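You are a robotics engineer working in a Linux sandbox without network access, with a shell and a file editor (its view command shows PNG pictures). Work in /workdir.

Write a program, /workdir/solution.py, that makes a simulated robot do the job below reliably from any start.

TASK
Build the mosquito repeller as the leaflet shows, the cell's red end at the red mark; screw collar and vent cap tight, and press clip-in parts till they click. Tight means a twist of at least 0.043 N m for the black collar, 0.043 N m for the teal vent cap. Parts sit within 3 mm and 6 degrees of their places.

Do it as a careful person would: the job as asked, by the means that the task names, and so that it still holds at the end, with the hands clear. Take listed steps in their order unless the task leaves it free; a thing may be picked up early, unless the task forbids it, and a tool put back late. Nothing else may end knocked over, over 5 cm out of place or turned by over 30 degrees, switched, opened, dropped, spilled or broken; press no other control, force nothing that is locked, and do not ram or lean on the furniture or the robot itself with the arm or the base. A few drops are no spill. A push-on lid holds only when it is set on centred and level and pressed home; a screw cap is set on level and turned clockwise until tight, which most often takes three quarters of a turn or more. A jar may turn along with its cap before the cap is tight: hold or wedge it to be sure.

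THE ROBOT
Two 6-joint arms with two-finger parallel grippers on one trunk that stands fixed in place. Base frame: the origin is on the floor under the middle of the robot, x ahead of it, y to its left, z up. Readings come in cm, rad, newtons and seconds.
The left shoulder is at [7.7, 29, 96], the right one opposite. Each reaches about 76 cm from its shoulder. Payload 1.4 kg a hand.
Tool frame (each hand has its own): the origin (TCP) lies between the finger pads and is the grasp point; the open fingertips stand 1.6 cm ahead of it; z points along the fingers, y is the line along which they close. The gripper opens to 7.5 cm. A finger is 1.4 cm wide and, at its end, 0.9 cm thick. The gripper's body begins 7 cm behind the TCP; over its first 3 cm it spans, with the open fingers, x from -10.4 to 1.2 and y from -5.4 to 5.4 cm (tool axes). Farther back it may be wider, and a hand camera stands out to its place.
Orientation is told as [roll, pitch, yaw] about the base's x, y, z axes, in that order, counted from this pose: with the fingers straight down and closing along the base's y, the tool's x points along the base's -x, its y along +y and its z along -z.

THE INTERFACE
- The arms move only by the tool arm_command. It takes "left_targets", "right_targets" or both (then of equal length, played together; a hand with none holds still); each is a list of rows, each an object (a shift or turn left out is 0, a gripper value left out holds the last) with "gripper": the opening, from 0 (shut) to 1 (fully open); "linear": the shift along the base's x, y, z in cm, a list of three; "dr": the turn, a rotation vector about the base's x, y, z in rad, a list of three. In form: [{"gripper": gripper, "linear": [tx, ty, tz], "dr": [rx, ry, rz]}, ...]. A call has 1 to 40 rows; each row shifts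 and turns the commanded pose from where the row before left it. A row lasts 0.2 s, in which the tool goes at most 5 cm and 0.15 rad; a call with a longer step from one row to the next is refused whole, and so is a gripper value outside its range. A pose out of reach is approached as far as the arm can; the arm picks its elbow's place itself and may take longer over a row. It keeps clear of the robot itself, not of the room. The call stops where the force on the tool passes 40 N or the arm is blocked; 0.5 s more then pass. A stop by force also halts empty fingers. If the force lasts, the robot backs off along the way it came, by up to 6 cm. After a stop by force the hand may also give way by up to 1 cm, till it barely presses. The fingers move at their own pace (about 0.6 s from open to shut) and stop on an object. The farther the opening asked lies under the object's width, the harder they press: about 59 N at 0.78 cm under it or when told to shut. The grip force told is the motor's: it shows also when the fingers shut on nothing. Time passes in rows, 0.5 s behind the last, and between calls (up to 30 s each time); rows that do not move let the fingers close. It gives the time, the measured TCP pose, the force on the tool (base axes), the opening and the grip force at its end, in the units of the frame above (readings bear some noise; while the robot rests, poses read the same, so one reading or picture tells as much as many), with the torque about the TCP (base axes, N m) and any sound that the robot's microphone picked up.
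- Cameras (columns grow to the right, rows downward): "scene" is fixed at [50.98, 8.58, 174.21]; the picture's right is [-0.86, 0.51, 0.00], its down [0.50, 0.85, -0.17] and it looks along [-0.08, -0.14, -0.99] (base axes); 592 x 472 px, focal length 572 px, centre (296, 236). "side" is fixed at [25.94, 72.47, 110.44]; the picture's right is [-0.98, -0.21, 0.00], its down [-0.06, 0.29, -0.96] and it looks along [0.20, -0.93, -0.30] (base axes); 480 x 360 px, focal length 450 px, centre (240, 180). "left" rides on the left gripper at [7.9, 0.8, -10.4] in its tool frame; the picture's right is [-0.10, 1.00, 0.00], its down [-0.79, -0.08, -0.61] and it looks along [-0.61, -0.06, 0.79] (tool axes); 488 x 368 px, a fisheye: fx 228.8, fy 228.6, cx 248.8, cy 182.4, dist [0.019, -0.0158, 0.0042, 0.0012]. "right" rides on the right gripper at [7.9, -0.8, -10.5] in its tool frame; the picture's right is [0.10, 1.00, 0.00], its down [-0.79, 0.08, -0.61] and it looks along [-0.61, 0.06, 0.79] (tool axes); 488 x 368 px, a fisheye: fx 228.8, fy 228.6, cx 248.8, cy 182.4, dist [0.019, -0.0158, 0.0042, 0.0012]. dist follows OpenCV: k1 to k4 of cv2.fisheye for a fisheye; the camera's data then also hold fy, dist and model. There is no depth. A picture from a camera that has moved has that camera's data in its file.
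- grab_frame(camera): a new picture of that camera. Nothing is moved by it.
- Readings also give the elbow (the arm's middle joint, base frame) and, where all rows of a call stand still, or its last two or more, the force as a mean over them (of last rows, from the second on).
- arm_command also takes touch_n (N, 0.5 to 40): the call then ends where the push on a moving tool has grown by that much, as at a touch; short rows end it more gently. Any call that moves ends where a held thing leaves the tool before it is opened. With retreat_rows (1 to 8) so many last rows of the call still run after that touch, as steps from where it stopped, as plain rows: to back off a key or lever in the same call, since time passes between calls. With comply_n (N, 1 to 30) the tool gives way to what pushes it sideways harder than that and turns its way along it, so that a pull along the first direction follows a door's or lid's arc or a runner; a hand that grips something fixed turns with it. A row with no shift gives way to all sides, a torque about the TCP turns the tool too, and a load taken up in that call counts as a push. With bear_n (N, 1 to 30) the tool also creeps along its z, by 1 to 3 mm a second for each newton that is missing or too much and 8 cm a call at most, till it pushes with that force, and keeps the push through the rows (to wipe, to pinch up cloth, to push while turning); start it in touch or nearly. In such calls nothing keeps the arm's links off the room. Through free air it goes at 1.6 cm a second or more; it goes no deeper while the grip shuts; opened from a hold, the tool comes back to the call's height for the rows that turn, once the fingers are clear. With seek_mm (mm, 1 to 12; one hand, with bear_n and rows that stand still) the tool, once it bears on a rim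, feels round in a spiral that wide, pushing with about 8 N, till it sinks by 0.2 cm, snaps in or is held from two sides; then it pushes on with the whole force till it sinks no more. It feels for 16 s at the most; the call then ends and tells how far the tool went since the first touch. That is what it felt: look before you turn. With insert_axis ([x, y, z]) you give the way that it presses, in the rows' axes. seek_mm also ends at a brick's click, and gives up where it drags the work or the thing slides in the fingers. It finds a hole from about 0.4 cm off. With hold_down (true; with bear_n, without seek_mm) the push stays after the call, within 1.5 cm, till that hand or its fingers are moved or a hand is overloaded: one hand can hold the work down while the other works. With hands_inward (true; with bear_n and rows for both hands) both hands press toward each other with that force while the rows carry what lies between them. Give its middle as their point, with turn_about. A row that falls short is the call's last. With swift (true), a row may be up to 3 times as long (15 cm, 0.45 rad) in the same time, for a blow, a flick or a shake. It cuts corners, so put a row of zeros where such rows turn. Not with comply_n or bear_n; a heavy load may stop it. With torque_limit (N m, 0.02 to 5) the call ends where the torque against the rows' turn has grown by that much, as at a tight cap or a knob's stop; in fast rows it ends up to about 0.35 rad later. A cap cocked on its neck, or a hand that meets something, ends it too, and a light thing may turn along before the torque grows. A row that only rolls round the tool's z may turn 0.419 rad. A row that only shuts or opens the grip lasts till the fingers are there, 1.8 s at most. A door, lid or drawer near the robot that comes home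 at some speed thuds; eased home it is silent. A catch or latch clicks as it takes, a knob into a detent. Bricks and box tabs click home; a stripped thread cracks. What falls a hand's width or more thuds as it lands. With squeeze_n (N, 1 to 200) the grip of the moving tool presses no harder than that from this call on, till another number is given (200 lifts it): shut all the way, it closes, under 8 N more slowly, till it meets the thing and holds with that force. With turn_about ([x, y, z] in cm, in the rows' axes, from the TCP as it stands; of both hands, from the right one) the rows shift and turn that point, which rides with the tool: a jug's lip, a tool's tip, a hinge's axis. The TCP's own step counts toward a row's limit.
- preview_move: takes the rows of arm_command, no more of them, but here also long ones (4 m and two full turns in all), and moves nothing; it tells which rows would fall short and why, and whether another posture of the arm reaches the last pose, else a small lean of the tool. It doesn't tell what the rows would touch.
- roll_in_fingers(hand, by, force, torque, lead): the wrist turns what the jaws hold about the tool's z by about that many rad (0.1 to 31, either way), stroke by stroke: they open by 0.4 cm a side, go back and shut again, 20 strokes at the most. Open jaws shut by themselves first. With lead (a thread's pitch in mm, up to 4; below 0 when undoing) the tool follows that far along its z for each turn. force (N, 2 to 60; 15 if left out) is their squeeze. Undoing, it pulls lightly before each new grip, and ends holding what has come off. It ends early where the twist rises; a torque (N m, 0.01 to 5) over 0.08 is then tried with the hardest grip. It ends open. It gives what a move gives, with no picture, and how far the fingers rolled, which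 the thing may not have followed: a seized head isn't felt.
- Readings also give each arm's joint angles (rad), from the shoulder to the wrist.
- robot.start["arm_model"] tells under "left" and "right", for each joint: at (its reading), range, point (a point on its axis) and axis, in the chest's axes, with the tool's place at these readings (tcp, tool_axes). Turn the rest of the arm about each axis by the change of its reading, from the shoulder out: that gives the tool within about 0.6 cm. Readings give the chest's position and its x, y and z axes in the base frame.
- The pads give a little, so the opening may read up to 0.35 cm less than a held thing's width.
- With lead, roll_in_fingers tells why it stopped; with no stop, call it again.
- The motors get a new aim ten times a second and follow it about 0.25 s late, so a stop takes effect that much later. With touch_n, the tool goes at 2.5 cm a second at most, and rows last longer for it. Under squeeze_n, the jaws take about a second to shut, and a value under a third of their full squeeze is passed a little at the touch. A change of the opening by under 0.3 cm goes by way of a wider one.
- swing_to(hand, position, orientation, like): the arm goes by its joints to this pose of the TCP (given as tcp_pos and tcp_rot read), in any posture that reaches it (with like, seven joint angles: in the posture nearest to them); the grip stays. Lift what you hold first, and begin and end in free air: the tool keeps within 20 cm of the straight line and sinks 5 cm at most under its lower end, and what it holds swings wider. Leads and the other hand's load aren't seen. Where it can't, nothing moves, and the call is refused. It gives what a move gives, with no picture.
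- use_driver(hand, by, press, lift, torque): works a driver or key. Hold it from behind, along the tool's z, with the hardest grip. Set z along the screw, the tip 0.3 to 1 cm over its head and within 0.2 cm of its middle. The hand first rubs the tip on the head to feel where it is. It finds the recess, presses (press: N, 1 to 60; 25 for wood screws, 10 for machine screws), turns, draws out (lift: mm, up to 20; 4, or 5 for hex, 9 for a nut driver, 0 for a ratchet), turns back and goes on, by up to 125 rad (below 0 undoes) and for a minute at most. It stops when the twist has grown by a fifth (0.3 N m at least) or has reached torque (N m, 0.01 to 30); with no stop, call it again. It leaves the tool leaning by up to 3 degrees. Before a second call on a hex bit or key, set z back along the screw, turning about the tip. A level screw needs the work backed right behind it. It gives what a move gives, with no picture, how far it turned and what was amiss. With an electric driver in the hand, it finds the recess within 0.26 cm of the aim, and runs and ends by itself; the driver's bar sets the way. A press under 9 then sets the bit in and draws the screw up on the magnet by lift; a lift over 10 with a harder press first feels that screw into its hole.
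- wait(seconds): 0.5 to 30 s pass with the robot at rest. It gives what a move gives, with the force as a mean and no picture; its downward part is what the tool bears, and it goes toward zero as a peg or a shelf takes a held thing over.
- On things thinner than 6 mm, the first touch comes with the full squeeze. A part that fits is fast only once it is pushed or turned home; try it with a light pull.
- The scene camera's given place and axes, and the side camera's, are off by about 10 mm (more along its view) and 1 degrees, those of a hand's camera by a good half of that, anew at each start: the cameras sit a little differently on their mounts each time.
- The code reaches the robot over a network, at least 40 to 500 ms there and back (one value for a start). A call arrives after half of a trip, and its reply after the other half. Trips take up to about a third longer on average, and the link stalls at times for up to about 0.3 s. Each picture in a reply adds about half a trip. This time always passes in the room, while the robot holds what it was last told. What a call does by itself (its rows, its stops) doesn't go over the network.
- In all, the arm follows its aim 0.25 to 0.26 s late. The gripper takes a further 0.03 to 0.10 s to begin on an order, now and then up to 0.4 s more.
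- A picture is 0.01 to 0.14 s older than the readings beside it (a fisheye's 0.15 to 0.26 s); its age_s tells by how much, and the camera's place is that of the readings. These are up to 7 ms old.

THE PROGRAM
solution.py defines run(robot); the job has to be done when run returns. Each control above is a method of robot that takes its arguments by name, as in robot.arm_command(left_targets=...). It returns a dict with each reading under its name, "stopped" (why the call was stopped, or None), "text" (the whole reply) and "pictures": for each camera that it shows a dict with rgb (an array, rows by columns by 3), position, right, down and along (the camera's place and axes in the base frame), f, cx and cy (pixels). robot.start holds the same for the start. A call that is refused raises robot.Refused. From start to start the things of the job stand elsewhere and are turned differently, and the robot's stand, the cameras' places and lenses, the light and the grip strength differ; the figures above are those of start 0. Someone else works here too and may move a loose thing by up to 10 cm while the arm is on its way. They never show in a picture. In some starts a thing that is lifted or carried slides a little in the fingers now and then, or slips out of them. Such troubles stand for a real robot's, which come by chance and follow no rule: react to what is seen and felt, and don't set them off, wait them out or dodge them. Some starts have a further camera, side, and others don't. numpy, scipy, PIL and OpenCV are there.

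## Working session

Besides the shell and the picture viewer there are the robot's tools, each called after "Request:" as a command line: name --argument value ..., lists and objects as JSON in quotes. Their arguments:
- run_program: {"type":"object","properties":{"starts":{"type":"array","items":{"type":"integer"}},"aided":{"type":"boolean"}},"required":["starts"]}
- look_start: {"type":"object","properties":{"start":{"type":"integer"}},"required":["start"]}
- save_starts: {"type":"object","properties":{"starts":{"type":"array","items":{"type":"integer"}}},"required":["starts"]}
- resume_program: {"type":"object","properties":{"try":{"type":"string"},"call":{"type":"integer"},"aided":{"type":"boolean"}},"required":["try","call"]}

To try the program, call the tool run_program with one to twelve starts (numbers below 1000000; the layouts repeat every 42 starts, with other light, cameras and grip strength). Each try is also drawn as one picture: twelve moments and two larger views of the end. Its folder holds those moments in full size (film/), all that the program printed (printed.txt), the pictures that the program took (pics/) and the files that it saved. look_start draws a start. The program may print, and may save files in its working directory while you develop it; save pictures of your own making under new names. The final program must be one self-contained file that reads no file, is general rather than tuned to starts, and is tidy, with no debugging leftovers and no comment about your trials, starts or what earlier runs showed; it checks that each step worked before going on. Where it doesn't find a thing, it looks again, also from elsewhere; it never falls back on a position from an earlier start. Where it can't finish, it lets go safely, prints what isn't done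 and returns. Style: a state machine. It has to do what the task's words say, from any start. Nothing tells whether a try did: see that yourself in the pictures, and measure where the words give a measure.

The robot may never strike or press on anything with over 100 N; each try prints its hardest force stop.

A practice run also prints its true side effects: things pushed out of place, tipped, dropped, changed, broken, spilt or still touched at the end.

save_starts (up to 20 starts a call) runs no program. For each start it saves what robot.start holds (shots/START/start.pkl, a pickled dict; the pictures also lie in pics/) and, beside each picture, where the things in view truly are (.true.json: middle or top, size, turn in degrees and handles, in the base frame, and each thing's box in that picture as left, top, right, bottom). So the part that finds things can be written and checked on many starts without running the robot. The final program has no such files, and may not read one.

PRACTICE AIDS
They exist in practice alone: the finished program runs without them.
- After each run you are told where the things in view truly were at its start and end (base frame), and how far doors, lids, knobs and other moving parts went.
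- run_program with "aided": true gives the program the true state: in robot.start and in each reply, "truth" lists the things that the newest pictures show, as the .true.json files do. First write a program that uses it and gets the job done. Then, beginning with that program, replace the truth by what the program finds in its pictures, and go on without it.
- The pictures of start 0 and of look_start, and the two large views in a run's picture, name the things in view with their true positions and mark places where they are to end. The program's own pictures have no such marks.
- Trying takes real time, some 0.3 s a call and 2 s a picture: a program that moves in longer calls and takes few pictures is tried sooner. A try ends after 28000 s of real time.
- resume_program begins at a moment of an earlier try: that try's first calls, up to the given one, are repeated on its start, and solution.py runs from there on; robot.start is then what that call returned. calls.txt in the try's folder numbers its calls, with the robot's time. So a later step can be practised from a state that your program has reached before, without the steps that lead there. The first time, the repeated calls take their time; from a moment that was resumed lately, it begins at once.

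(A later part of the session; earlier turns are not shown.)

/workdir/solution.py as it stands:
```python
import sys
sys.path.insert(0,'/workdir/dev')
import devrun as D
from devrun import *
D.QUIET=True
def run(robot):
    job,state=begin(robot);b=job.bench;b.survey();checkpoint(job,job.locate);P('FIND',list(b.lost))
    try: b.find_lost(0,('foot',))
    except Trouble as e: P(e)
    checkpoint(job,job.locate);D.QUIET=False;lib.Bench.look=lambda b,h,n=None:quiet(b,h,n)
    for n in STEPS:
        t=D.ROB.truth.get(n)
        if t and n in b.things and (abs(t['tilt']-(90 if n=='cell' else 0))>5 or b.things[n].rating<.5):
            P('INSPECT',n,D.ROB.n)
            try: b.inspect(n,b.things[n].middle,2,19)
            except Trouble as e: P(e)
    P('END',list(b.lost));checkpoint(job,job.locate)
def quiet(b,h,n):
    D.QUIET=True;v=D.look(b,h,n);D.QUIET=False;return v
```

```bash
cd /workdir; cat src/i_plan.py
```

```text
# ---------------------------------------------------------------- planning grips

FINGERTIP = 1.6
YAWS = np.arange(16) * np.pi / 8
SHELL_CORNERS = np.arctan2([2.8, 2.8, -2.8, -2.8], [2.5, -2.5, 2.5, -2.5])     # yaws at which the fingertips stand on them
SLACK = np.pi / 18      # a part that is let go at this tilt falls onto its base


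def between_fingers(tools, points):
    """For each tool pose: which points lie in front of the fingers' faces."""
    x, _, z = np.moveaxis((points - tools[..., None, :3, 3]) @ tools[..., :3, :3], -1, 0)
    return (z < FINGERTIP - 0.1) & (z > -1.5) & (x < 0.55) & (x > finger_side(z)[0] + 0.15)


def tried_before(hand, tools, shunned):
    """The price for tool poses that are like grips (hand and tool pose) which have failed."""
    return sum(1.5 * (np.abs(tools - tool)[..., :3, :3].max((-1, -2)) < 0.45) for other, tool in shunned if other is hand)


def squared_up(name, T):
    """A round part's pose, turned about its own axis so that its y is level."""
    return T if PARTS[name].turns else T @ pose(about(2, np.arctan2(T[2, 1], T[2, 0])))


def aligned(name, T, like):
    """A round part's pose, turned about its own axis to be like another."""
    return T if PARTS[name].turns else pose(turn_onto(like[:3, 2], T[:3, 2]) @ like[:3, :3], T[:3, 3])


def gripped(name, T):
    """Where the shutting fingers put a part that had pose T in the tool frame."""
    R, by_ends = T[:3, :3], abs(T[1, 2]) > 0.8
    centre = SHAPES[name].middle if by_ends else PARTS[name].band[1] * EZ
    if by_ends or len(PARTS[name].widths) > 1:
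        across = R[:, np.abs(R[1]).argmax()]
        R = turn_onto(across, np.sign(across[1]) * EY) @ R
    else:
        R = turn_onto(R[:, 2], unit(R[:, 2] * [1, 0, 1])) @ R
    return pose(R, apply(T, centre) * [1, 0, 1] - R @ centre)


def like_turns(name):
    """The turns about its own axis that leave a part as it was."""
    return pose(about(2, YAWS[::len(YAWS) // PARTS[name].turns] if PARTS[name].turns else YAWS))


def seat_poses(name, carrier):
    return carrier.T @ PARTS[name].seat @ like_turns(name)


@dataclass
class Leg:
    """One grip by one hand, which takes a part to one of some equivalent poses."""
    hand: Hand
    grip: np.ndarray
    width: float
    goals: np.ndarray
    final: bool
    cost: float


class Planner:
    """Finds the cheapest way from where a part lies to its seat, setting it down three times at the most.

    Costs are kept for each hand, direction of closing and kind of grip (tilt, depth and offset).
    A bold planner also tries grips off the middle and close to other things.
    """

    def __init__(self, name, bench, bold=False):
        self.name, self.part, self.shape, self.bench, self.bold = name, PARTS[name], SHAPES[name], bench, bold
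        self.relief, part = bench.relief(name), self.part
        tilts, depths, offsets = (g.ravel() for g in np.meshgrid(
            np.arange(-18, 18) * np.pi / 18 if not bold else np.arange(-36, 36) * np.pi / 36,
            [-0.15, 0.05, 0.25, 0.45, 0.8, 1.5], [0, -0.3, 0.3] if bold else [0]))
        R = about(1, tilts) @ DOWN
        kinds = pose(R, part.band[1] * EZ + R[..., 2] * (depths - FINGERTIP)[:, None] + R[..., 0] * offsets[:, None])
        flank = np.outer(np.linspace(part.band[0], part.band[2], 40), EZ)
        contact = between_fingers(kinds, flank).mean(1) * (part.band[2] - part.band[0])
        contact = np.minimum(contact, 5 * np.maximum(depths, 0) + 2 * np.cos(tilts) ** 2)
        firm = contact > 0.28
        self.weakness = 0.5 / np.minimum(contact[firm], 1.6) + np.abs(offsets[firm])
        closings = YAWS if len(part.widths) == 1 else np.arange(4) * QUARTER
        self.widths = np.resize(part.widths, len(closings))
        self.grips = pose(about(2, closings))[:, None] @ kinds[firm]
        traits = np.c_[tilts, depths, offsets][firm]
        apart = [np.abs(wrap(traits[:, None] + [turn, 0, 0] - traits)).sum(2) for turn in (-SLACK, SLACK)]
        self.beside = [np.where(d.min(1) < 0.01, d.argmin(1), np.arange(len(d))) for d in apart]

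    def room(self, T, width, gap, tight=False):
        return np.concatenate([self.relief.close_room(batch, width, min(Arm.OPEN, width + gap), tight)
                               for batch in np.array_split(T, 1 + len(T) // 2000)])

    def costs(self, poses, lift, kinds=True, narrow=False, upright=2):
        """For part poses: the cost of each grip with each hand; infinite where it can't be done."""
        tool_z, tool_y = (np.einsum("pi,aki->pak", poses[:, 2, :3], self.grips[..., :3, k]) for k in (2, 1))
        high = (poses @ [0, 0, self.part.band[1], 1])[:, 2, None, None] > TABLE + 4
        likely = (np.abs(tool_y) < (0.75 if narrow else 0.3)) & (-tool_z > np.where(high, 0.1, 0.45)) & kinds
        cost = np.full((len(self.bench.hands), *likely.shape), np.inf, np.float32)
        for width in set(self.widths) - {np.inf}:
            at = np.nonzero(likely & (self.widths == width)[:, None])
            T = poses[at[0]] @ self.grips[at[1:]]
            reach = np.array([np.minimum(hand.cal.solve(T)[1], hand.cal.solve(shifted(T, lift * EZ))[1])
                              for hand in self.bench.hands])
            price, open_ = np.full(len(T), np.inf), reach.max(0) > 0.05
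            for gap, tight, extra in ((1.6, False, 0), (0.7, False, 0.5), (0.5, True, 1.5))[:1 + narrow + (narrow and self.bold)]:
                room = self.room(T[open_], width, gap, tight)
                price[open_] = np.where(room > 0.03, extra + 3 * np.maximum(0.3 - room, 0), np.inf)
                open_ &= np.isinf(price)
            price += upright * np.arccos(np.minimum(-tool_z[at], 1)) ** 2 + 4 * tool_y[at] ** 2
            for k in range(len(cost)):
                cost[(k, *at)] = np.where(reach[k] > 0.05, price + 3 * np.maximum(0.3 - reach[k], 0), np.inf)
        return cost

    def steady_rests(self):
        if self.name in ("cell", "wick"):
            return [LYING]
        return [rest for rest in self.part.rests if np.abs(rest[2]).max() > 0.99 and rest[2, 2] > -0.9]

    def stops(self, rests, *wishes):
        """Poses in which the part can be set down on a flat, free spot, some near given points, and a price for each."""
        pad = self.bench.pad.T[:3, 3]
        spots = (pad * [1, 1, 0] + table_grid((-10, -21), (8, 24), 1.0)).reshape(-1, 3)
        levels = self.relief.height(spots, self.relief.exact)
        around = self.relief.height(spots[:, None] + 4 * about(2, YAWS)[..., 0], self.relief.coarse)
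        crowd = (around - levels[:, None]).clip(0, 4).mean(1) + 99 * (levels > TABLE + PAD_TOP + 0.1)
        wishes = [(np.clip(pad[0], 33, 38), 0.3 * pad[1]), pad[:2] - [3, 5], *(point[:2] for point in wishes)]
        found = []
        for rest in rests:
            outline = self.shape.edges[::1 + len(self.shape.edges) // 60, :3]
            low = (outline @ rest[2]) < (outline @ rest[2]).min() + 0.4
            for yaw in YAWS if abs(rest[2, 2]) < 0.99 else YAWS[:8] if self.part.turns else [0]:
                poses = laid(self.shape, np.tile(about(2, yaw) @ rest, (len(spots), 1, 1)), spots, levels)
                X = outline @ poses[0, :3, :3].T + poses[:, None, :3, 3]
                free = self.relief.height(X, self.relief.coarse).max(1) < levels + 0.1
                free &= (over(self.bench.pad, X[:, low], 1.0) | (levels < TABLE + 0.1)[:, None]).all(1)
                free[free] = norm(X[free][:, low, None, :2] - pad[:2] - HOLLOWS, axis=3).min((1, 2), initial=9) > 1.3
                for wish in wishes:
                    price = norm(spots[:, :2] - wish, axis=1) + 4 * crowd + 99 * ~free
                    k = price.argmin()
                    if price[k] < 99:
                        found.append((squared_up(self.name, poses[k]), 0.2 * crowd[k] + 0.5 * (rest is not self.part.rests[0])))
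                        free &= norm(spots - spots[k], axis=1) > 3
        return np.array([T for T, _ in found]).reshape(-1, 4, 4), np.array([price for _, price in found])

    def any_turn(self, cost):
        """Costs where the part may be given any of its like turns."""
        if self.part.turns:
            return np.minimum(cost, np.roll(cost, len(self.widths) // 2, -2))
        return np.broadcast_to(cost.min(-2, keepdims=True), cost.shape)

    def homes(self, seats):
        """The cost of each grip at the seat. A screwed part needs room for strokes."""
        X = apply(seats[0], self.shape.skin[:, :3])
        lift = (self.relief.height(X, self.relief.exact) - X[:, 2]).max() + 1.5
        home = self.costs(shifted(seats[:1], self.part.spare * EZ), lift, narrow=True, upright=12)[:, 0]
        if self.part.fixing == SCREW:
            home = np.max([np.roll(home, k, 1) for k in range(4)], 0)
        return 2 * self.any_turn(home)

    def first_leg(self, shunned=()):
        """The next grip on the way to the seat, or None."""
        start = squared_up(self.name, self.bench.things[self.name].T)
        seats = seat_poses(self.name, self.bench.things[self.part.carrier])
        pick, home = self.costs(start[None], 3.0, narrow=True)[:, 0] + self.weakness, self.homes(seats)
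        for costs, hand in zip(pick, self.bench.hands):
            costs += tried_before(hand, start @ self.grips, shunned)
        options = [(pick + home, seats, True)]
        stops, here, there = (), start[:3, 3], seats[0, :3, 3]
        if (pick + home).min() > 4.5 and np.isfinite(pick).any():
            stops, prices = self.stops(self.steady_rests(), here, there, (here + there) / 2)
        if len(stops):
            useful = np.isfinite(pick).any((0, 1)) | np.isfinite(home).any((0, 1)) | (self.weakness < 1)
            take = self.any_turn(self.costs(stops, 3.0, useful | useful[self.beside].any(0)))
            put = np.minimum(take, np.minimum(*(take[..., k] for k in self.beside)) + 0.7)
            onward = (take + (home + self.weakness)[:, None]).min((0, 2, 3)) + prices + 3
            for _ in range(2):
                later = (put + onward[:, None, None]).min(1) + self.weakness
                onward = np.minimum(onward, (take + later[:, None]).min((0, 2, 3)) + prices + 4)
            k = ((pick[:, None] + put).min((0, 2, 3)) + onward).argmin()
            options.append((pick + put[:, k] + onward[k], stops[k] @ like_turns(self.name), False))
        cost, goals, final = min(options, key=lambda option: option[0].min())
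        if not np.isfinite(cost).any():
            return None
        h, a, k = np.unravel_index(cost.argmin(), cost.shape)
        return Leg(self.bench.hands[h], self.grips[a, k], self.widths[a], goals, final, cost.min())


def freeing_leg(name, bench, shunned=()):
    """Any pinch that gets a part out of a tight place, or None. It has no goal of its own."""
    T, shape, relief = squared_up(name, bench.things[name].T), SHAPES[name], bench.relief(name)
    X = apply(T, np.vstack([shape.skin[::1 + len(shape.skin) // 400, :3], shape.edges[shape.edges[:, 15] < SIDE, :3]]))
    tilts, depths, offsets = (g.ravel() for g in np.meshgrid(
        np.arange(-3, 6) * np.pi / 18, np.arange(-0.35, 0.36, 0.07) * np.ptp(X[:, 2]), np.arange(-0.6, 0.61, 0.2) * shape.radius))
    legs = []
    for axis, side, lean in product(T[:3, :3].T, (-1, 1), (0, -0.2, 0.2)):
        if abs(axis[2]) > 0.72:
            continue
        frame = about(2, np.arctan2(-side * axis[0], side * axis[1])) @ about(0, lean)
        R, y = frame @ about(1, tilts) @ DOWN, X @ frame[:, 1]
        tools = pose(R, X.mean(0) + np.c_[offsets, 0 * offsets, -depths] @ frame.T - FINGERTIP * R[..., 2])
        faced, shallower = (between_fingers(shifted(tools, rise * frame[:, 2]), X) for rise in (0, 0.2))
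        low, high, inner_low, inner_high = (sign * np.where(mask, sign * y, -999).max(1) for mask in (faced, shallower) for sign in (-1, 1))
        contacts = [faced & (np.abs(y - end[:, None]) < 0.08) for end in (low, high)]
        near, far = (mask @ X / np.maximum(mask.sum(1), 1)[:, None] for mask in contacts)
        skew, widths = angle_between(unit(far - near), frame[:, 1]), high - low
        firm = (skew < 0.5) & (inner_high - inner_low > np.maximum(widths - 0.15, 0.5)) & (widths < Arm.OPEN - 0.6)
        if not firm.any():
            continue
        tools = shifted(tools, np.outer((low + high) / 2 - tools[:, :3, 3] @ frame[:, 1], frame[:, 1]))[firm]
        least, most = widths[firm].min(), widths[firm].max()
        cost = (2 * tilts ** 2 + 2 * skew + np.abs(offsets) / shape.radius + 2 / (1 + np.minimum(*(mask.sum(1) for mask in contacts))))[firm]
        cost += 3 * abs(lean) + 99 * (relief.close_room(tools, least, most + 0.5, tight=True) < 0.03)
        cost += 1.5 * (relief.close_room(tools, least, most + 1.0) < 0.1)
        for hand in bench.hands:
            reach = np.minimum(hand.cal.solve(tools)[1], hand.cal.solve(shifted(tools, 3 * EZ))[1])
            total = cost + 3 * np.maximum(0.3 - reach, 0) + 99 * (reach < 0.05) + tried_before(hand, tools, shunned)
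            k = total.argmin()
            legs.append(Leg(hand, inverse(T) @ tools[k], widths[firm][k], None, False, total[k]))
    return min((leg for leg in legs if leg.cost < 99), key=lambda leg: leg.cost, default=None)


def better_place(bench):
    """A grip on the foot's socket and a shift that slide the foot to where the left hand works at ease, or None."""
    foot, hand, relief = bench.things["foot"], bench.hands[0], bench.relief("foot")

    def distance(shifts):
        marks = apply(foot.T, [(SOCKET_X, 0, 0), (0, 0, 0), (BAY_X - 2, 0, 0)])
        return norm((marks + shifts[:, None] - hand.chain.base)[..., :2], axis=2).max(1)

    shifts = (table_grid((-14, -4), (0, 16), 1.0) * [1, 1, 0]).reshape(-1, 3)
    rim = apply(foot.T, foot.shape.edges[::3, :3])
    ends, pad = rim + shifts[:, None], bench.pad.T[:3, 3]
    swept = rim + (shifts[:, None] * np.linspace(0.1, 1, 16)[:, None])[:, :, None]
    cost = np.maximum(distance(shifts) - 38, 0) + 0.2 * norm(shifts, axis=1)
    cost += 3 * (relief.height(swept[:, 4:], relief.coarse) > TABLE + 0.1).any((1, 2))
    cost += 99 * ((relief.height(swept, relief.fine) > TABLE + 0.1).any((1, 2))
                  | (ends[..., 0].min(1) < pad[0] - 15) | (ends[..., 1].mean(1) > pad[1] + 40))
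    shift = shifts[cost.argmin()]
    if cost.min() > 99 or distance(np.zeros((1, 3)))[0] < max(43, distance(shift[None])[0] + 2):
        return None
    closings, tilts = (g.ravel() for g in np.meshgrid(np.arange(4), np.arange(-3, 5) * np.pi / 18))
    R = about(2, closings * QUARTER) @ about(1, tilts) @ DOWN
    tips = [SOCKET_X, 0, FOOT_TOP + 0.15] + np.outer(0.6 * np.abs(np.sin(tilts)), EZ)
    tools, widths = foot.T @ pose(R, tips - FINGERTIP * R[..., 2]), np.where(closings % 2, 4.88, 4.26)
    reach = np.min([hand.cal.solve(shifted(tools, d))[1] for d in (0 * EZ, 3 * EZ, shift)], 0)
    room = np.min([relief.close_room(shifted(tools, share * shift), 4.2, 6.6) for share in (0, 0.5, 1)], 0)
    cost = 2 * tilts ** 2 + 3 * np.maximum(0.3 - reach, 0) + 99 * ((reach < 0.05) | (room < 0))
    k = cost.argmin()
    return Leg(hand, inverse(foot.T) @ tools[k], widths[k], shifted(foot.T, shift), False, cost[k]) if cost[k] < 99 else None


def pressing_leg(name, bench):
    """The hand and its pose for pressing on top of a fitted part with the fingertips, or None."""
    thing, opening, relief = bench.things[name], PARTS[name].straddle, bench.relief()
    yaws, top = (SHELL_CORNERS, SHELL_TOP) if name == "shell" else (YAWS, thing.shape.corners[:, 2].max())
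    yaws, tilts = (g.ravel() for g in np.meshgrid(yaws, np.arange(-2, 4) * np.pi / 18))
    R = about(2, yaws) @ about(1, tilts) @ DOWN
    grips = pose(R, top * EZ - FINGERTIP * R[..., 2])
    tools = shifted(thing.T @ grips, 0.3 * EZ)
    room, legs = relief.close_room(tools, opening, opening, tight=True), []
    for hand in bench.hands:
        reach = np.minimum(hand.cal.solve(tools)[1], hand.cal.solve(shifted(tools, 3 * EZ))[1])
        cost = 8 * tilts ** 2 + 3 * np.maximum(0.3 - reach, 0) + 99 * ((reach < 0.05) | (room < -0.1))
        legs.append(Leg(hand, grips[cost.argmin()], opening, None, False, cost.min()))
    return min((leg for leg in legs if leg.cost < 99), key=lambda leg: leg.cost, default=None)


def likeliest_hole(misses, play):
    """Where a hole most likely is, given the offsets at which a part has caught on its rim and its play each way."""
    grid = table_grid((-0.4, -0.4), (0.4, 0.4), 0.02)[..., :2]
    odds = (1 + (norm(grid, axis=-1) / 0.12) ** 2) ** -2.5
    for miss in misses:
        odds *= 1 - 0.92 * np.exp(-0.5 * norm((grid - miss[:2]) / play, axis=-1) ** 4)
    return np.r_[grid.reshape(-1, 2)[cv2.GaussianBlur(odds, (0, 0), 2).argmax()], 0]
```

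```bash
cd /workdir; cat src/k_job.py
```

```text
# ---------------------------------------------------------------- the job

MOST_TROUBLES, MOST_GRIPS, MOST_MISSES = 12, 16, 14     # for each part
SQUEEZE, PRESSES = 40, (8, 14, 21, 28)                  # N
TIGHT = 0.043                                           # N m
SLIPPING_TWIST = 3.7 * TIGHT                            # the fingers slip on a screwed part at about this twist
FINGER_FRICTION = 0.73
SINK_PER_RAD = 0.05


class Job:
    """The state machine. Each state is a method that returns the next state."""

    def __init__(self, robot):
        self.bench, self.refusal = Bench(robot), robot.Refused
        self.todo, self.leg, self.foot_slides = list(STEPS), None, 0
        self.begin_part()

    def begin_part(self):
        self.troubles, self.grips, self.shunned = 0, 0, []
        self.turn, self.ledges, self.misses, self.pressed = 0, [], [], []
        self.engaged, self.screwed, self.stiff_strokes = False, 0.0, 0
        self.bench.sounds.clear()
        self.heard_before = 0

    def run(self):
        state = self.survey
        while state:
            state = self.step(state)

    def step(self, state):
        try:
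            return state()
        except (Trouble, self.refusal, np.linalg.LinAlgError) as trouble:
            print(trouble)
            self.troubles += 1
            if state == self.finish:
                return None
            return self.recover if self.troubles < MOST_TROUBLES + 4 else self.finish

    @property
    def name(self):
        return self.todo[0]

    @property
    def part(self):
        return PARTS[self.name]

    @property
    def hand(self):
        return self.leg.hand

    @property
    def holding(self):
        return bool(self.leg and self.hand.held)

    @property
    def tip(self):
        """The point of the held part that has to find its way in (tool frame)."""
        return self.hand.held.middle if self.name == "cell" else self.hand.held.T[:3, 3]

    @property
    def clicked(self):
        return self.part.fixing == CLIP and "snap" in self.bench.sounds[self.heard_before:]

    @property
    def open_clips(self):
        """How many clips are open, going by what has been heard since this part was begun."""
        return (self.part.fixing == CLIP) + self.bench.sounds.count("pop") - self.bench.sounds.count("snap")

    @property
    def carrier(self):
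        return self.bench.things[self.part.carrier]

    @property
    def seat(self):
        return seat_poses(self.name, self.carrier)[self.turn]

    def over_seat(self, height):
        """The tool pose that holds the part this far above its seat."""
        return shifted(self.seat, height * EZ) @ inverse(self.hand.held.T)

    def offset(self):
        """Where the tip is from its place at home, in the carrier's axes."""
        return (apply(self.hand.tool, self.tip) - apply(self.over_seat(0), self.tip)) @ self.carrier.T[:3, :3]

    def widest_opening(self, T, relief):
        openings = np.minimum(self.leg.width + np.array([2.4, 1.6, 1.1, 0.7, 0.5]), Arm.OPEN)
        return next((opening for opening in openings if relief.close_room(T, self.leg.width, opening + 0.3) > 0), openings[-1])

    def goal_costs(self, goals, relief):
        """How badly each of some poses suits the part as it is held."""
        tools = goals @ inverse(self.hand.held.T)
        joints, reach = self.hand.cal.solve(tools)
        reach = np.minimum(reach, self.hand.cal.solve(shifted(tools, 3 * EZ))[1])
        room = relief.close_room(tools, self.leg.width, self.leg.width + 1.0)
        cost = 10 * np.maximum(0.3 - reach, 0) + 100 * (reach < 0.02) + 5 * np.maximum(0.2 - room, 0)
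        return cost + 4 * tools[:, 2, 1] ** 2 + 2 * (1 + tools[:, 2, 2]) + 0.3 * np.abs(joints[:, 5])

    def hover(self, hand, T, opening=None, name=None):
        """Goes above a tool pose and makes sure that everything around it is still in its place."""
        relief = self.bench.relief()
        self.bench.use(hand)
        hand.travel(hand.clear_above(T, relief, opening or hand.width), relief, opening)
        self.bench.check_around(self.bench.look(hand, name), T[:3, 3], name)

    def withdraw(self, hand):
        hand.slide(hand.clear_above(hand.tool, self.bench.relief(), hand.width))

    def close_on(self, name):
        """Takes the leg's grip on a part and returns the part's pose in the tool frame."""
        bench, hand, leg, thing = self.bench, self.hand, self.leg, self.bench.things[name]
        planned = squared_up(name, thing.T)

        def grasp(back=0.0):
            T = aligned(name, thing.T, planned) @ leg.grip
            return shifted(T, back * unit(EZ - T[2, 1] * T[:3, 1]))

        self.hover(hand, grasp(2), self.widest_opening(grasp(), bench.relief(*{name} - {"foot"})), name)
        self.shunned.append((hand, grasp()))
        if abs(grasp()[2, 1]) > 0.1:
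            hand.slide(grasp(2))
        hand.slide(grasp(0.5))
        bench.look(hand, name)
        hand.settle(grasp(), FINGERTIP * EZ, within=0.07, tilt=0.025)
        before = inverse(hand.tool) @ thing.T
        hand.grip(0, squeeze_n=SQUEEZE)
        if not (0.5 * leg.width if leg.goals is None else leg.width - 0.37) < hand.width < leg.width + 0.2:
            raise Trouble(f"the fingers missed the {PARTS[name].title}")
        self.shunned.pop()
        return before

    # States: finding and picking up.

    def survey(self):
        self.bench.survey()
        return self.locate

    def locate(self):
        bench = self.bench
        if self.troubles >= MOST_TROUBLES or self.grips > MOST_GRIPS:
            return self.put_aside if self.holding else self.finish
        bench.find_lost(0.3 * self.troubles, needed=("foot", self.name))
        for name in ("foot", self.name):
            if name in bench.lost:
                raise Trouble(f"the {PARTS[name].title} is nowhere to be seen")
        if self.holding:
            return self.approach if self.leg.final else self.put_aside
        if bench.things[self.name].base:
            return self.check
        if "refill" in self.todo and self.foot_slides < 3:
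            self.leg = better_place(bench)
            if self.leg:
                return self.slide_foot
        bench.inspect(self.name, bench.things[self.name].middle, 2, 19, 0.3 * self.troubles)
        if self.name in bench.lost:
            raise Trouble(f"the {self.part.title} is not where it was")
        return self.plan

    def slide_foot(self):
        bench, hand, foot = self.bench, self.hand, self.bench.things["foot"]
        self.foot_slides += 1
        shift = self.leg.goals[:3, 3] - foot.T[:3, 3]
        held = self.close_on("foot")
        hand.slide(shifted(hand.tool, shift), 0.6, free=False)
        hand.relax()
        foot.T = shifted(foot.T, (hand.tool @ held - foot.T)[:3, 3] * [1, 1, 0])
        foot.cov = RESTING
        hand.open_to(hand.opening)
        self.withdraw(hand)
        bench.inspect("foot", foot.middle, 2, 25)
        return self.locate

    def plan(self):
        self.grips += 1
        name, bench, shunned = self.name, self.bench, self.shunned
        self.leg = (Planner(name, bench).first_leg(shunned) or Planner(name, bench, bold=True).first_leg(shunned)
                    or freeing_leg(name, bench, shunned))
        if not self.leg:
            raise Trouble(f"no grip takes the {self.part.title} to its place")
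        return self.pick

    def pick(self):
        hand, leg = self.hand, self.leg
        before = self.close_on(self.name)
        hand.take(self.name, before if leg.goals is None else gripped(self.name, before))
        del self.bench.things[self.name]
        self.heard_before = len(self.bench.sounds)
        hand.slide(shifted(hand.tool, 2 * EZ), 0.6)
        if leg.goals is None:
            return self.put_aside
        return self.approach if leg.final else self.set_down

    def put_aside(self):
        """Picks free spots for the held part, so that it can be gripped anew. A freed part keeps its attitude."""
        planner, T = Planner(self.name, self.bench), self.hand.tool @ self.hand.held.T
        for rests in (planner.steady_rests(), [T[:3, :3]])[self.leg.goals is None:]:
            stops = planner.stops(rests, T[:3, 3])[0]
            goals = (stops[norm(stops[:, :2, 3] - T[:2, 3], axis=1) > 3, None] @ like_turns(self.name)).reshape(-1, 4, 4)
            if len(goals) and self.goal_costs(goals, planner.relief).min() < 5:
                break
        if not len(goals):
            raise Trouble(f"there is no free spot for the {self.part.title}")
        self.leg.goals, self.leg.final = goals, False
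        return self.set_down

    def set_down(self):
        bench, hand, relief, shape = self.bench, self.hand, self.bench.relief(), SHAPES[self.name]
        goals, closing = self.leg.goals, hand.held.T[1, :3]
        middles, levels = goals[:, :3] @ [*shape.middle, 1], (goals[:, 2, :3] @ shape.corners.T).min(1) + goals[:, 2, 3]
        tilted = np.array([laid(shape, goals[:, :3, :3] @ rotation(slack * closing), middles, levels) for slack in (0, -SLACK, SLACK)])
        costs = np.array([self.goal_costs(poses, relief) + 0.7 * (k > 0) for k, poses in enumerate(tilted)])
        slack, k = np.unravel_index(costs.argmin(), costs.shape)
        self.hover(hand, tilted[slack, k] @ inverse(hand.held.T))
        tool = tilted[slack, k] @ inverse(hand.held.T)
        hand.slide(shifted(tool, 0.4 * EZ))
        hand.settle(tool, FINGERTIP * EZ, within=0.3, tilt=0.03, above=(0.1, 0.55))
        hand.dip((hand.tool - tool)[2, 3] + 0.25, FINGERTIP * EZ)
        hand.relax()
        drift = (apply(hand.tool, hand.held.middle) - middles[k]) * [1, 1, 0]
        bench.place(Thing(self.name, shifted(goals[k], drift), RESTING, level=True))
        hand.open_to(self.widest_opening(hand.tool, relief))
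        self.withdraw(hand)
        return self.locate

    # States: fitting.

    def approach(self):
        self.turn = self.goal_costs(shifted(seat_poses(self.name, self.carrier), self.part.spare * EZ), self.bench.relief()).argmin()
        self.hover(self.hand, self.over_seat(0), name=self.part.carrier)
        self.ledges, self.misses = list(self.part.ledges), []
        return self.align

    def align(self):
        """Lines the part up just above the next rim, where the hole is likeliest to be."""
        bench, hand, ledge = self.bench, self.hand, self.ledges[0]
        aside = self.carrier.T[:3, :3] @ likeliest_hole(self.misses, self.part.play)
        if self.goal_costs(shifted(self.seat, self.part.spare * EZ)[None], bench.relief())[0] > 5:
            print(f"the {self.part.title} sits badly in the fingers")
            return self.put_aside
        if self.offset()[2] > ledge + 1.0:
            hand.slide(self.over_seat(ledge + 0.5), 0.6)
        for k in range(3):
            if k or not self.misses:
                bench.look(hand, self.part.carrier)
            if hand.settle(shifted(self.over_seat(ledge), aside), self.tip, within=0.045, above=(0.18, 0.7),
                           tilt=0.008 + 0.04 / hand.held.shape.radius, free=ledge == self.part.ledges[0]) < 0.35:
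                break
        return self.insert

    def insert(self):
        """Dips the part past the next rim, and looks how far it has got."""
        hand, part, ledge = self.hand, self.part, self.ledges[0]
        last = len(self.ledges) == 1
        self.engaged = part.fixing == SCREW and last
        hand.dip(self.offset()[2] - ledge + part.throat + 0.35, self.tip)
        if 0.03 < ledge - self.offset()[2] < part.throat and part.widths[0] > 1 and not (self.engaged or self.clicked):
            hand.push(5, self.tip)
        hand.relax()
        if self.clicked:
            return self.release
        self.bench.look(hand, part.carrier)
        *aside, height = self.offset()
        if norm(aside) > max(part.play) + 0.25 and height > ledge - part.throat:
            self.engaged = False
            return self.caught
        if self.engaged:
            return self.screw
        if part.fixing == CLIP and last:
            return self.press if height < ledge - 0.12 else self.caught
        if height > ledge - part.throat:
            return self.caught
        if last:
            return self.sink
        self.ledges, self.misses = self.ledges[1:], []
        return self.align if height > self.ledges[0] else self.insert

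    def caught(self):
        """The part has come down on the rim. The height of that touch tells how a slim part is really held."""
        before = self.offset()
        rise = self.ledges[0] - 0.03 - before[2]
        if rise < 0 or self.part.widths[0] < 3 and len(self.misses) < 4:
            self.hand.touched(self.tip, rise * (0.8 if rise < 0 else 0.3 if self.misses else 0.6))
        self.misses = [miss + self.offset() - before for miss in (*self.misses, before)]
        if len(self.misses) > MOST_MISSES:
            self.leg.final = self.name == "wick" and self.troubles % 3 < 2
            raise Trouble(f"the {self.part.title} does not find its way in")
        return self.align

    def sink(self):
        """Lowers a loose part to the bottom."""
        hand, spare = self.hand, self.part.spare
        if self.offset()[2] > spare + 0.4:
            hand.slide(self.over_seat(spare + 0.2), 0.4, free=False)
        hand.push(4, self.tip)
        hand.relax()
        self.bench.look(hand, self.part.carrier)
        if self.offset()[2] > self.ledges[0] - self.part.throat:
            return self.caught
        self.engaged = True
        return self.release

    def press_until(self, done, hand, point):
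        for force in PRESSES:
            if not done():
                hand.push(force, point)
        hand.relax()

    def press(self):
        self.press_until(lambda: self.clicked, self.hand, self.tip)
        if self.clicked:
            return self.release
        self.bench.look(self.hand, self.part.carrier)
        return self.release if self.offset()[2] < 0.1 else self.caught

    def turned(self, angle, height):
        """The tool pose after a clockwise turn about the seat's axis."""
        R, axis = about(2, -angle), self.seat[:3, 3]
        return pose(R, axis - R @ axis) @ self.over_seat(height)

    def stroke_ends(self):
        """How far the hand can turn back and on about the seat's axis."""
        angles = np.arange(-40, 41) / 10
        tools = self.turned(angles, 0.1)
        room = self.bench.relief().close_room(tools, self.leg.width, self.leg.width + 1.0, tight=True)
        reach = np.minimum(self.hand.cal.solve(tools)[1], self.hand.cal.solve(shifted(tools, 2.5 * EZ))[1] + 0.05)
        blocked = angles[(reach < 0.07) | (room < min(room[40], 0) - 0.1)]
        first, last = blocked[blocked < 0].max(initial=-4) + 0.1, blocked[blocked > 0].min(initial=4) - 0.1
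        if last - first < 0.7:
            raise Trouble(f"there is no room to turn the {self.part.title}")
        return first, last

    def arc(self, end, step=0.12, sink=0.0, **options):
        """Turns the hand about the seat's axis to an angle, sinking by so much for each rad."""
        hand = self.hand
        turns = np.linspace(0, end - self.angle, int(abs(end - self.angle) / step) + 2)[1:]
        try:
            hand.follow([hand.cal.joints_for(self.turned(self.angle + turn, max(self.height - sink * turn, 0))) for turn in turns], **options)
        finally:
            turn = gap(self.turned(self.angle, 0), hand.tool)[5]
            self.angle, self.height = self.angle + turn, max(self.height - sink * turn, 0)

    def screw(self):
        self.angle, self.height = 0.0, np.clip(self.offset()[2] - 0.15, 0, self.part.ledges[-1])
        self.range, self.stiff_strokes = self.stroke_ends(), 0
        return self.stroke if self.range[1] > 0.6 else self.wind_back

    def stroke(self):
        """Turns the part on, slowly near the thread's end, with a grip so light that it slips well past tight."""
        hand, stiff = self.hand, False
        hand.grip(0, squeeze_n=100 * SLIPPING_TWIST / (FINGER_FRICTION * self.leg.width))
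        if abs(hand.width - self.leg.width) > 0.3:
            raise Trouble(f"the {self.part.title} is not between the fingers")
        while not stiff and self.range[1] - self.angle > 0.25:
            start, easy = self.angle, self.part.thread - 0.6 - self.screwed
            turn, step = (min(easy, 1.5), 0.12) if easy > 0.4 and not self.stiff_strokes else (0.4, 0.05)
            try:
                self.arc(min(start + turn, self.range[1]), step, SINK_PER_RAD, free=False, ease=False, torque_limit=1.5 * TIGHT)
                stiff = hand.twist > SLIPPING_TWIST or self.angle - start < 0.1
            except Stopped as stop:
                if "torque" not in str(stop):
                    break
                stiff = True
            self.screwed += self.angle - start
            self.stiff_strokes = self.stiff_strokes + 1 if stiff else 0
        enough = 2 if self.screwed > self.part.thread - 0.6 else 4
        return self.release if self.stiff_strokes >= enough or self.screwed > self.part.thread + 4 else self.wind_back

    def wind_back(self):
        """Lets go, and centres the hand for the next stroke."""
        hand = self.hand
        hand.relax()
        hand.grip(self.leg.width + 0.9)
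        if self.range[1] - self.angle < 0.7:
            self.arc(max(self.range[0], self.angle - max(self.part.thread + 1 - self.screwed, 1.5)))
        hand.settle(self.turned(self.angle, self.height), hand.held.middle, within=0.08, tilt=0.03, above=(-0.15, 0.15))
        return self.stroke

    def release(self):
        bench, hand, self.engaged = self.bench, self.hand, False
        hand.relax()
        base, opening = self.carrier.base or self.carrier, self.widest_opening(hand.tool, bench.relief())
        bench.place(Thing(self.name, inverse(base.T) @ self.seat, base=base))
        self.leg.grip, self.pressed = inverse(squared_up(self.name, self.seat)) @ self.over_seat(0.1), []
        hand.open_to(opening)
        self.withdraw(hand)
        return self.check

    def seen_home(self, views):
        seen, rise = self.bench.measure(self.name, views)
        return seen.rating > (SURE if len(views) == 1 else 0.6) and rise < 0.25, seen.rating > FOUND and rise < 1.5

    def check(self):
        """A clip-in part is home if it has clicked; any other must be seen in its place."""
        bench, part = self.bench, self.part
        if (self.open_clips > 0 or self.name == "cap" and not self.pressed) and self.to_press():
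            return self.press_home
        home = near = part.fixing == CLIP and self.open_clips <= 0
        if not home and not self.pressed:
            home, near = self.seen_home([bench.look(self.hand, self.name)])
        if not home:
            bench.views = []
            bench.look_around(bench.things[self.name].middle, 18, 0.3 * self.troubles, self.name)
            home, near = self.seen_home(bench.views) if bench.views else (False, False)
        if home and (part.fixing != SCREW or self.stiff_strokes):
            if self.open_clips > 0:
                print("a clip has not been heard to click")
            self.todo.pop(0)
            self.begin_part()
            return self.locate if self.todo else self.finish
        print(f"the {part.title} is not home yet")
        self.troubles += 1
        if self.troubles >= MOST_TROUBLES:
            return self.finish
        if part.fixing == SCREW and near:
            return self.grip_again
        bench.lose(self.name)
        return self.locate

    def to_press(self):
        """The fitted parts whose clips may be open, the likeliest first. Work on top of the shell tends to unclip it."""
        fitted = [name for name in reversed(STEPS) if name in self.bench.things and self.bench.things[name].base]
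        covered = {"holder": "collar", "ring": "cap"}
        names = [name for name in fitted if PARTS[name].fixing == CLIP and covered.get(name) not in fitted]
        if "pop" not in self.bench.sounds:
            names = [name for name in names if name in (self.name, self.part.carrier)]
        if "snap" in self.bench.sounds:
            names.sort(key=lambda name: name != "shell")
        return sorted((name for name in names if self.pressed.count(name) < 2), key=self.pressed.count)

    def press_home(self):
        """Presses on top of a fitted part with the fingertips."""
        name, point = self.to_press()[0], FINGERTIP * EZ
        self.pressed.append(name)
        leg = pressing_leg(name, self.bench)
        if leg:
            hand, before = leg.hand, self.open_clips
            self.hover(hand, shifted(self.bench.things[name].T @ leg.grip, 0.5 * EZ), leg.width, name)
            tool = shifted(self.bench.things[name].T @ leg.grip, 0.2 * EZ)
            hand.slide(shifted(tool, 0.8 * EZ))
            hand.settle(tool, point, within=0.08, tilt=0.04, above=(0.5, 1.0))
            hand.dip(1.1, point)
            self.press_until(lambda: self.open_clips < before, hand, point)
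            self.withdraw(hand)
        return self.check

    def grip_again(self):
        """Goes back to a part that sits on its thread, where it must not be lifted."""
        self.close_on(self.name)
        self.hand.take(self.name, inverse(self.hand.tool) @ self.seat)
        del self.bench.things[self.name]
        self.engaged = True
        return self.screw

    # States: when something went wrong, and at the end.

    def recover(self):
        for hand in self.bench.hands:
            if hand.held and hand.emptied and not self.engaged:
                self.bench.lost[self.name], hand.held = apply(hand.tool, hand.held.middle), None
            if hand.held and (self.engaged or self.leg.final and self.clicked):
                return self.release
            if not hand.held and hand.width < hand.opening - 0.3:
                hand.open_to(hand.opening)
            self.withdraw(hand)
        return self.locate

    def finish(self):
        if self.todo:
            print("Not done:", ", ".join(PARTS[name].title for name in self.todo))
        relief = self.bench.relief()
        if self.holding:
            hand = self.hand
            hand.slide(shifted(hand.tool, -max(relief.wide_room(hand.tool, hand.width, hand.load_points) - 0.2, 0) * EZ))
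            hand.open_to(self.leg.width + 1)
        for hand in self.bench.hands:
            hand.park(relief)


def run(robot):
    Job(robot).run()
```

```bash
cd /workdir; cat dev/stub.py; cat dev/lg.sh; cat build.py; ls dev
```

```text
import sys
sys.path.insert(0,'/workdir/dev')
import devrun as D
from devrun import *
D.QUIET=True;D.LIMIT=480
def run(robot):
    lib.MOST_TROUBLES=4
    job,state=begin(robot);job.todo=list(CHAINS[start_number()//42%4]);drive(job,state,skip=True)
#!/bin/bash
# lg.sh RUNNO starts...
r=$1; shift
for s in "$@"; do echo == $s; sed 's/ r[-0-9.]*\/\([-0-9.]*\) err/ r\1/' /workdir/runs/${r}_start$s/log.txt | grep -v '^SURVEY\|^FINISH' | sed -z 's/\n   !!  heard: / +/g' | cut -c1-170; done
import glob,sys
src=''.join(open(f).read() for f in sorted(glob.glob('/workdir/src/*.py')))
open(sys.argv[1] if len(sys.argv)>1 else '/workdir/solution.py','w').write(src)
__pycache__
ba.py
cam.py
col.npy
col.py
col2.py
data.py
devrun.py
e1.py
ed.py
exp1.py
exp2.py
exp3.py
fing.json
fing.py
kin.py
lg.sh
lib.py
lint.py
loc.py
models.py
par.json
rig.py
rp.py
sheet.py
smoke.py
stub.py
stub_see.py
t1.py
t10.py
t11.py
t12.py
t13.py
t14.py
t15.py
t16.py
t17.py
t18.py
t19.py
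t2.py
t20.py
t21.py
t22.py
t23.py
t24.py
t25.py
t26.py
t27.py
t28.py
t29.py
t3.py
t30.py
t31.py
t32.py
t33.py
t34.py
t35.py
t36.py
t37.py
t38.py
t39.py
t4.py
t40.py
t41.py
t42.py
t43.py
t44.py
t5.py
t6.py
t7.py
t8.py
t9.py
vis.py
```

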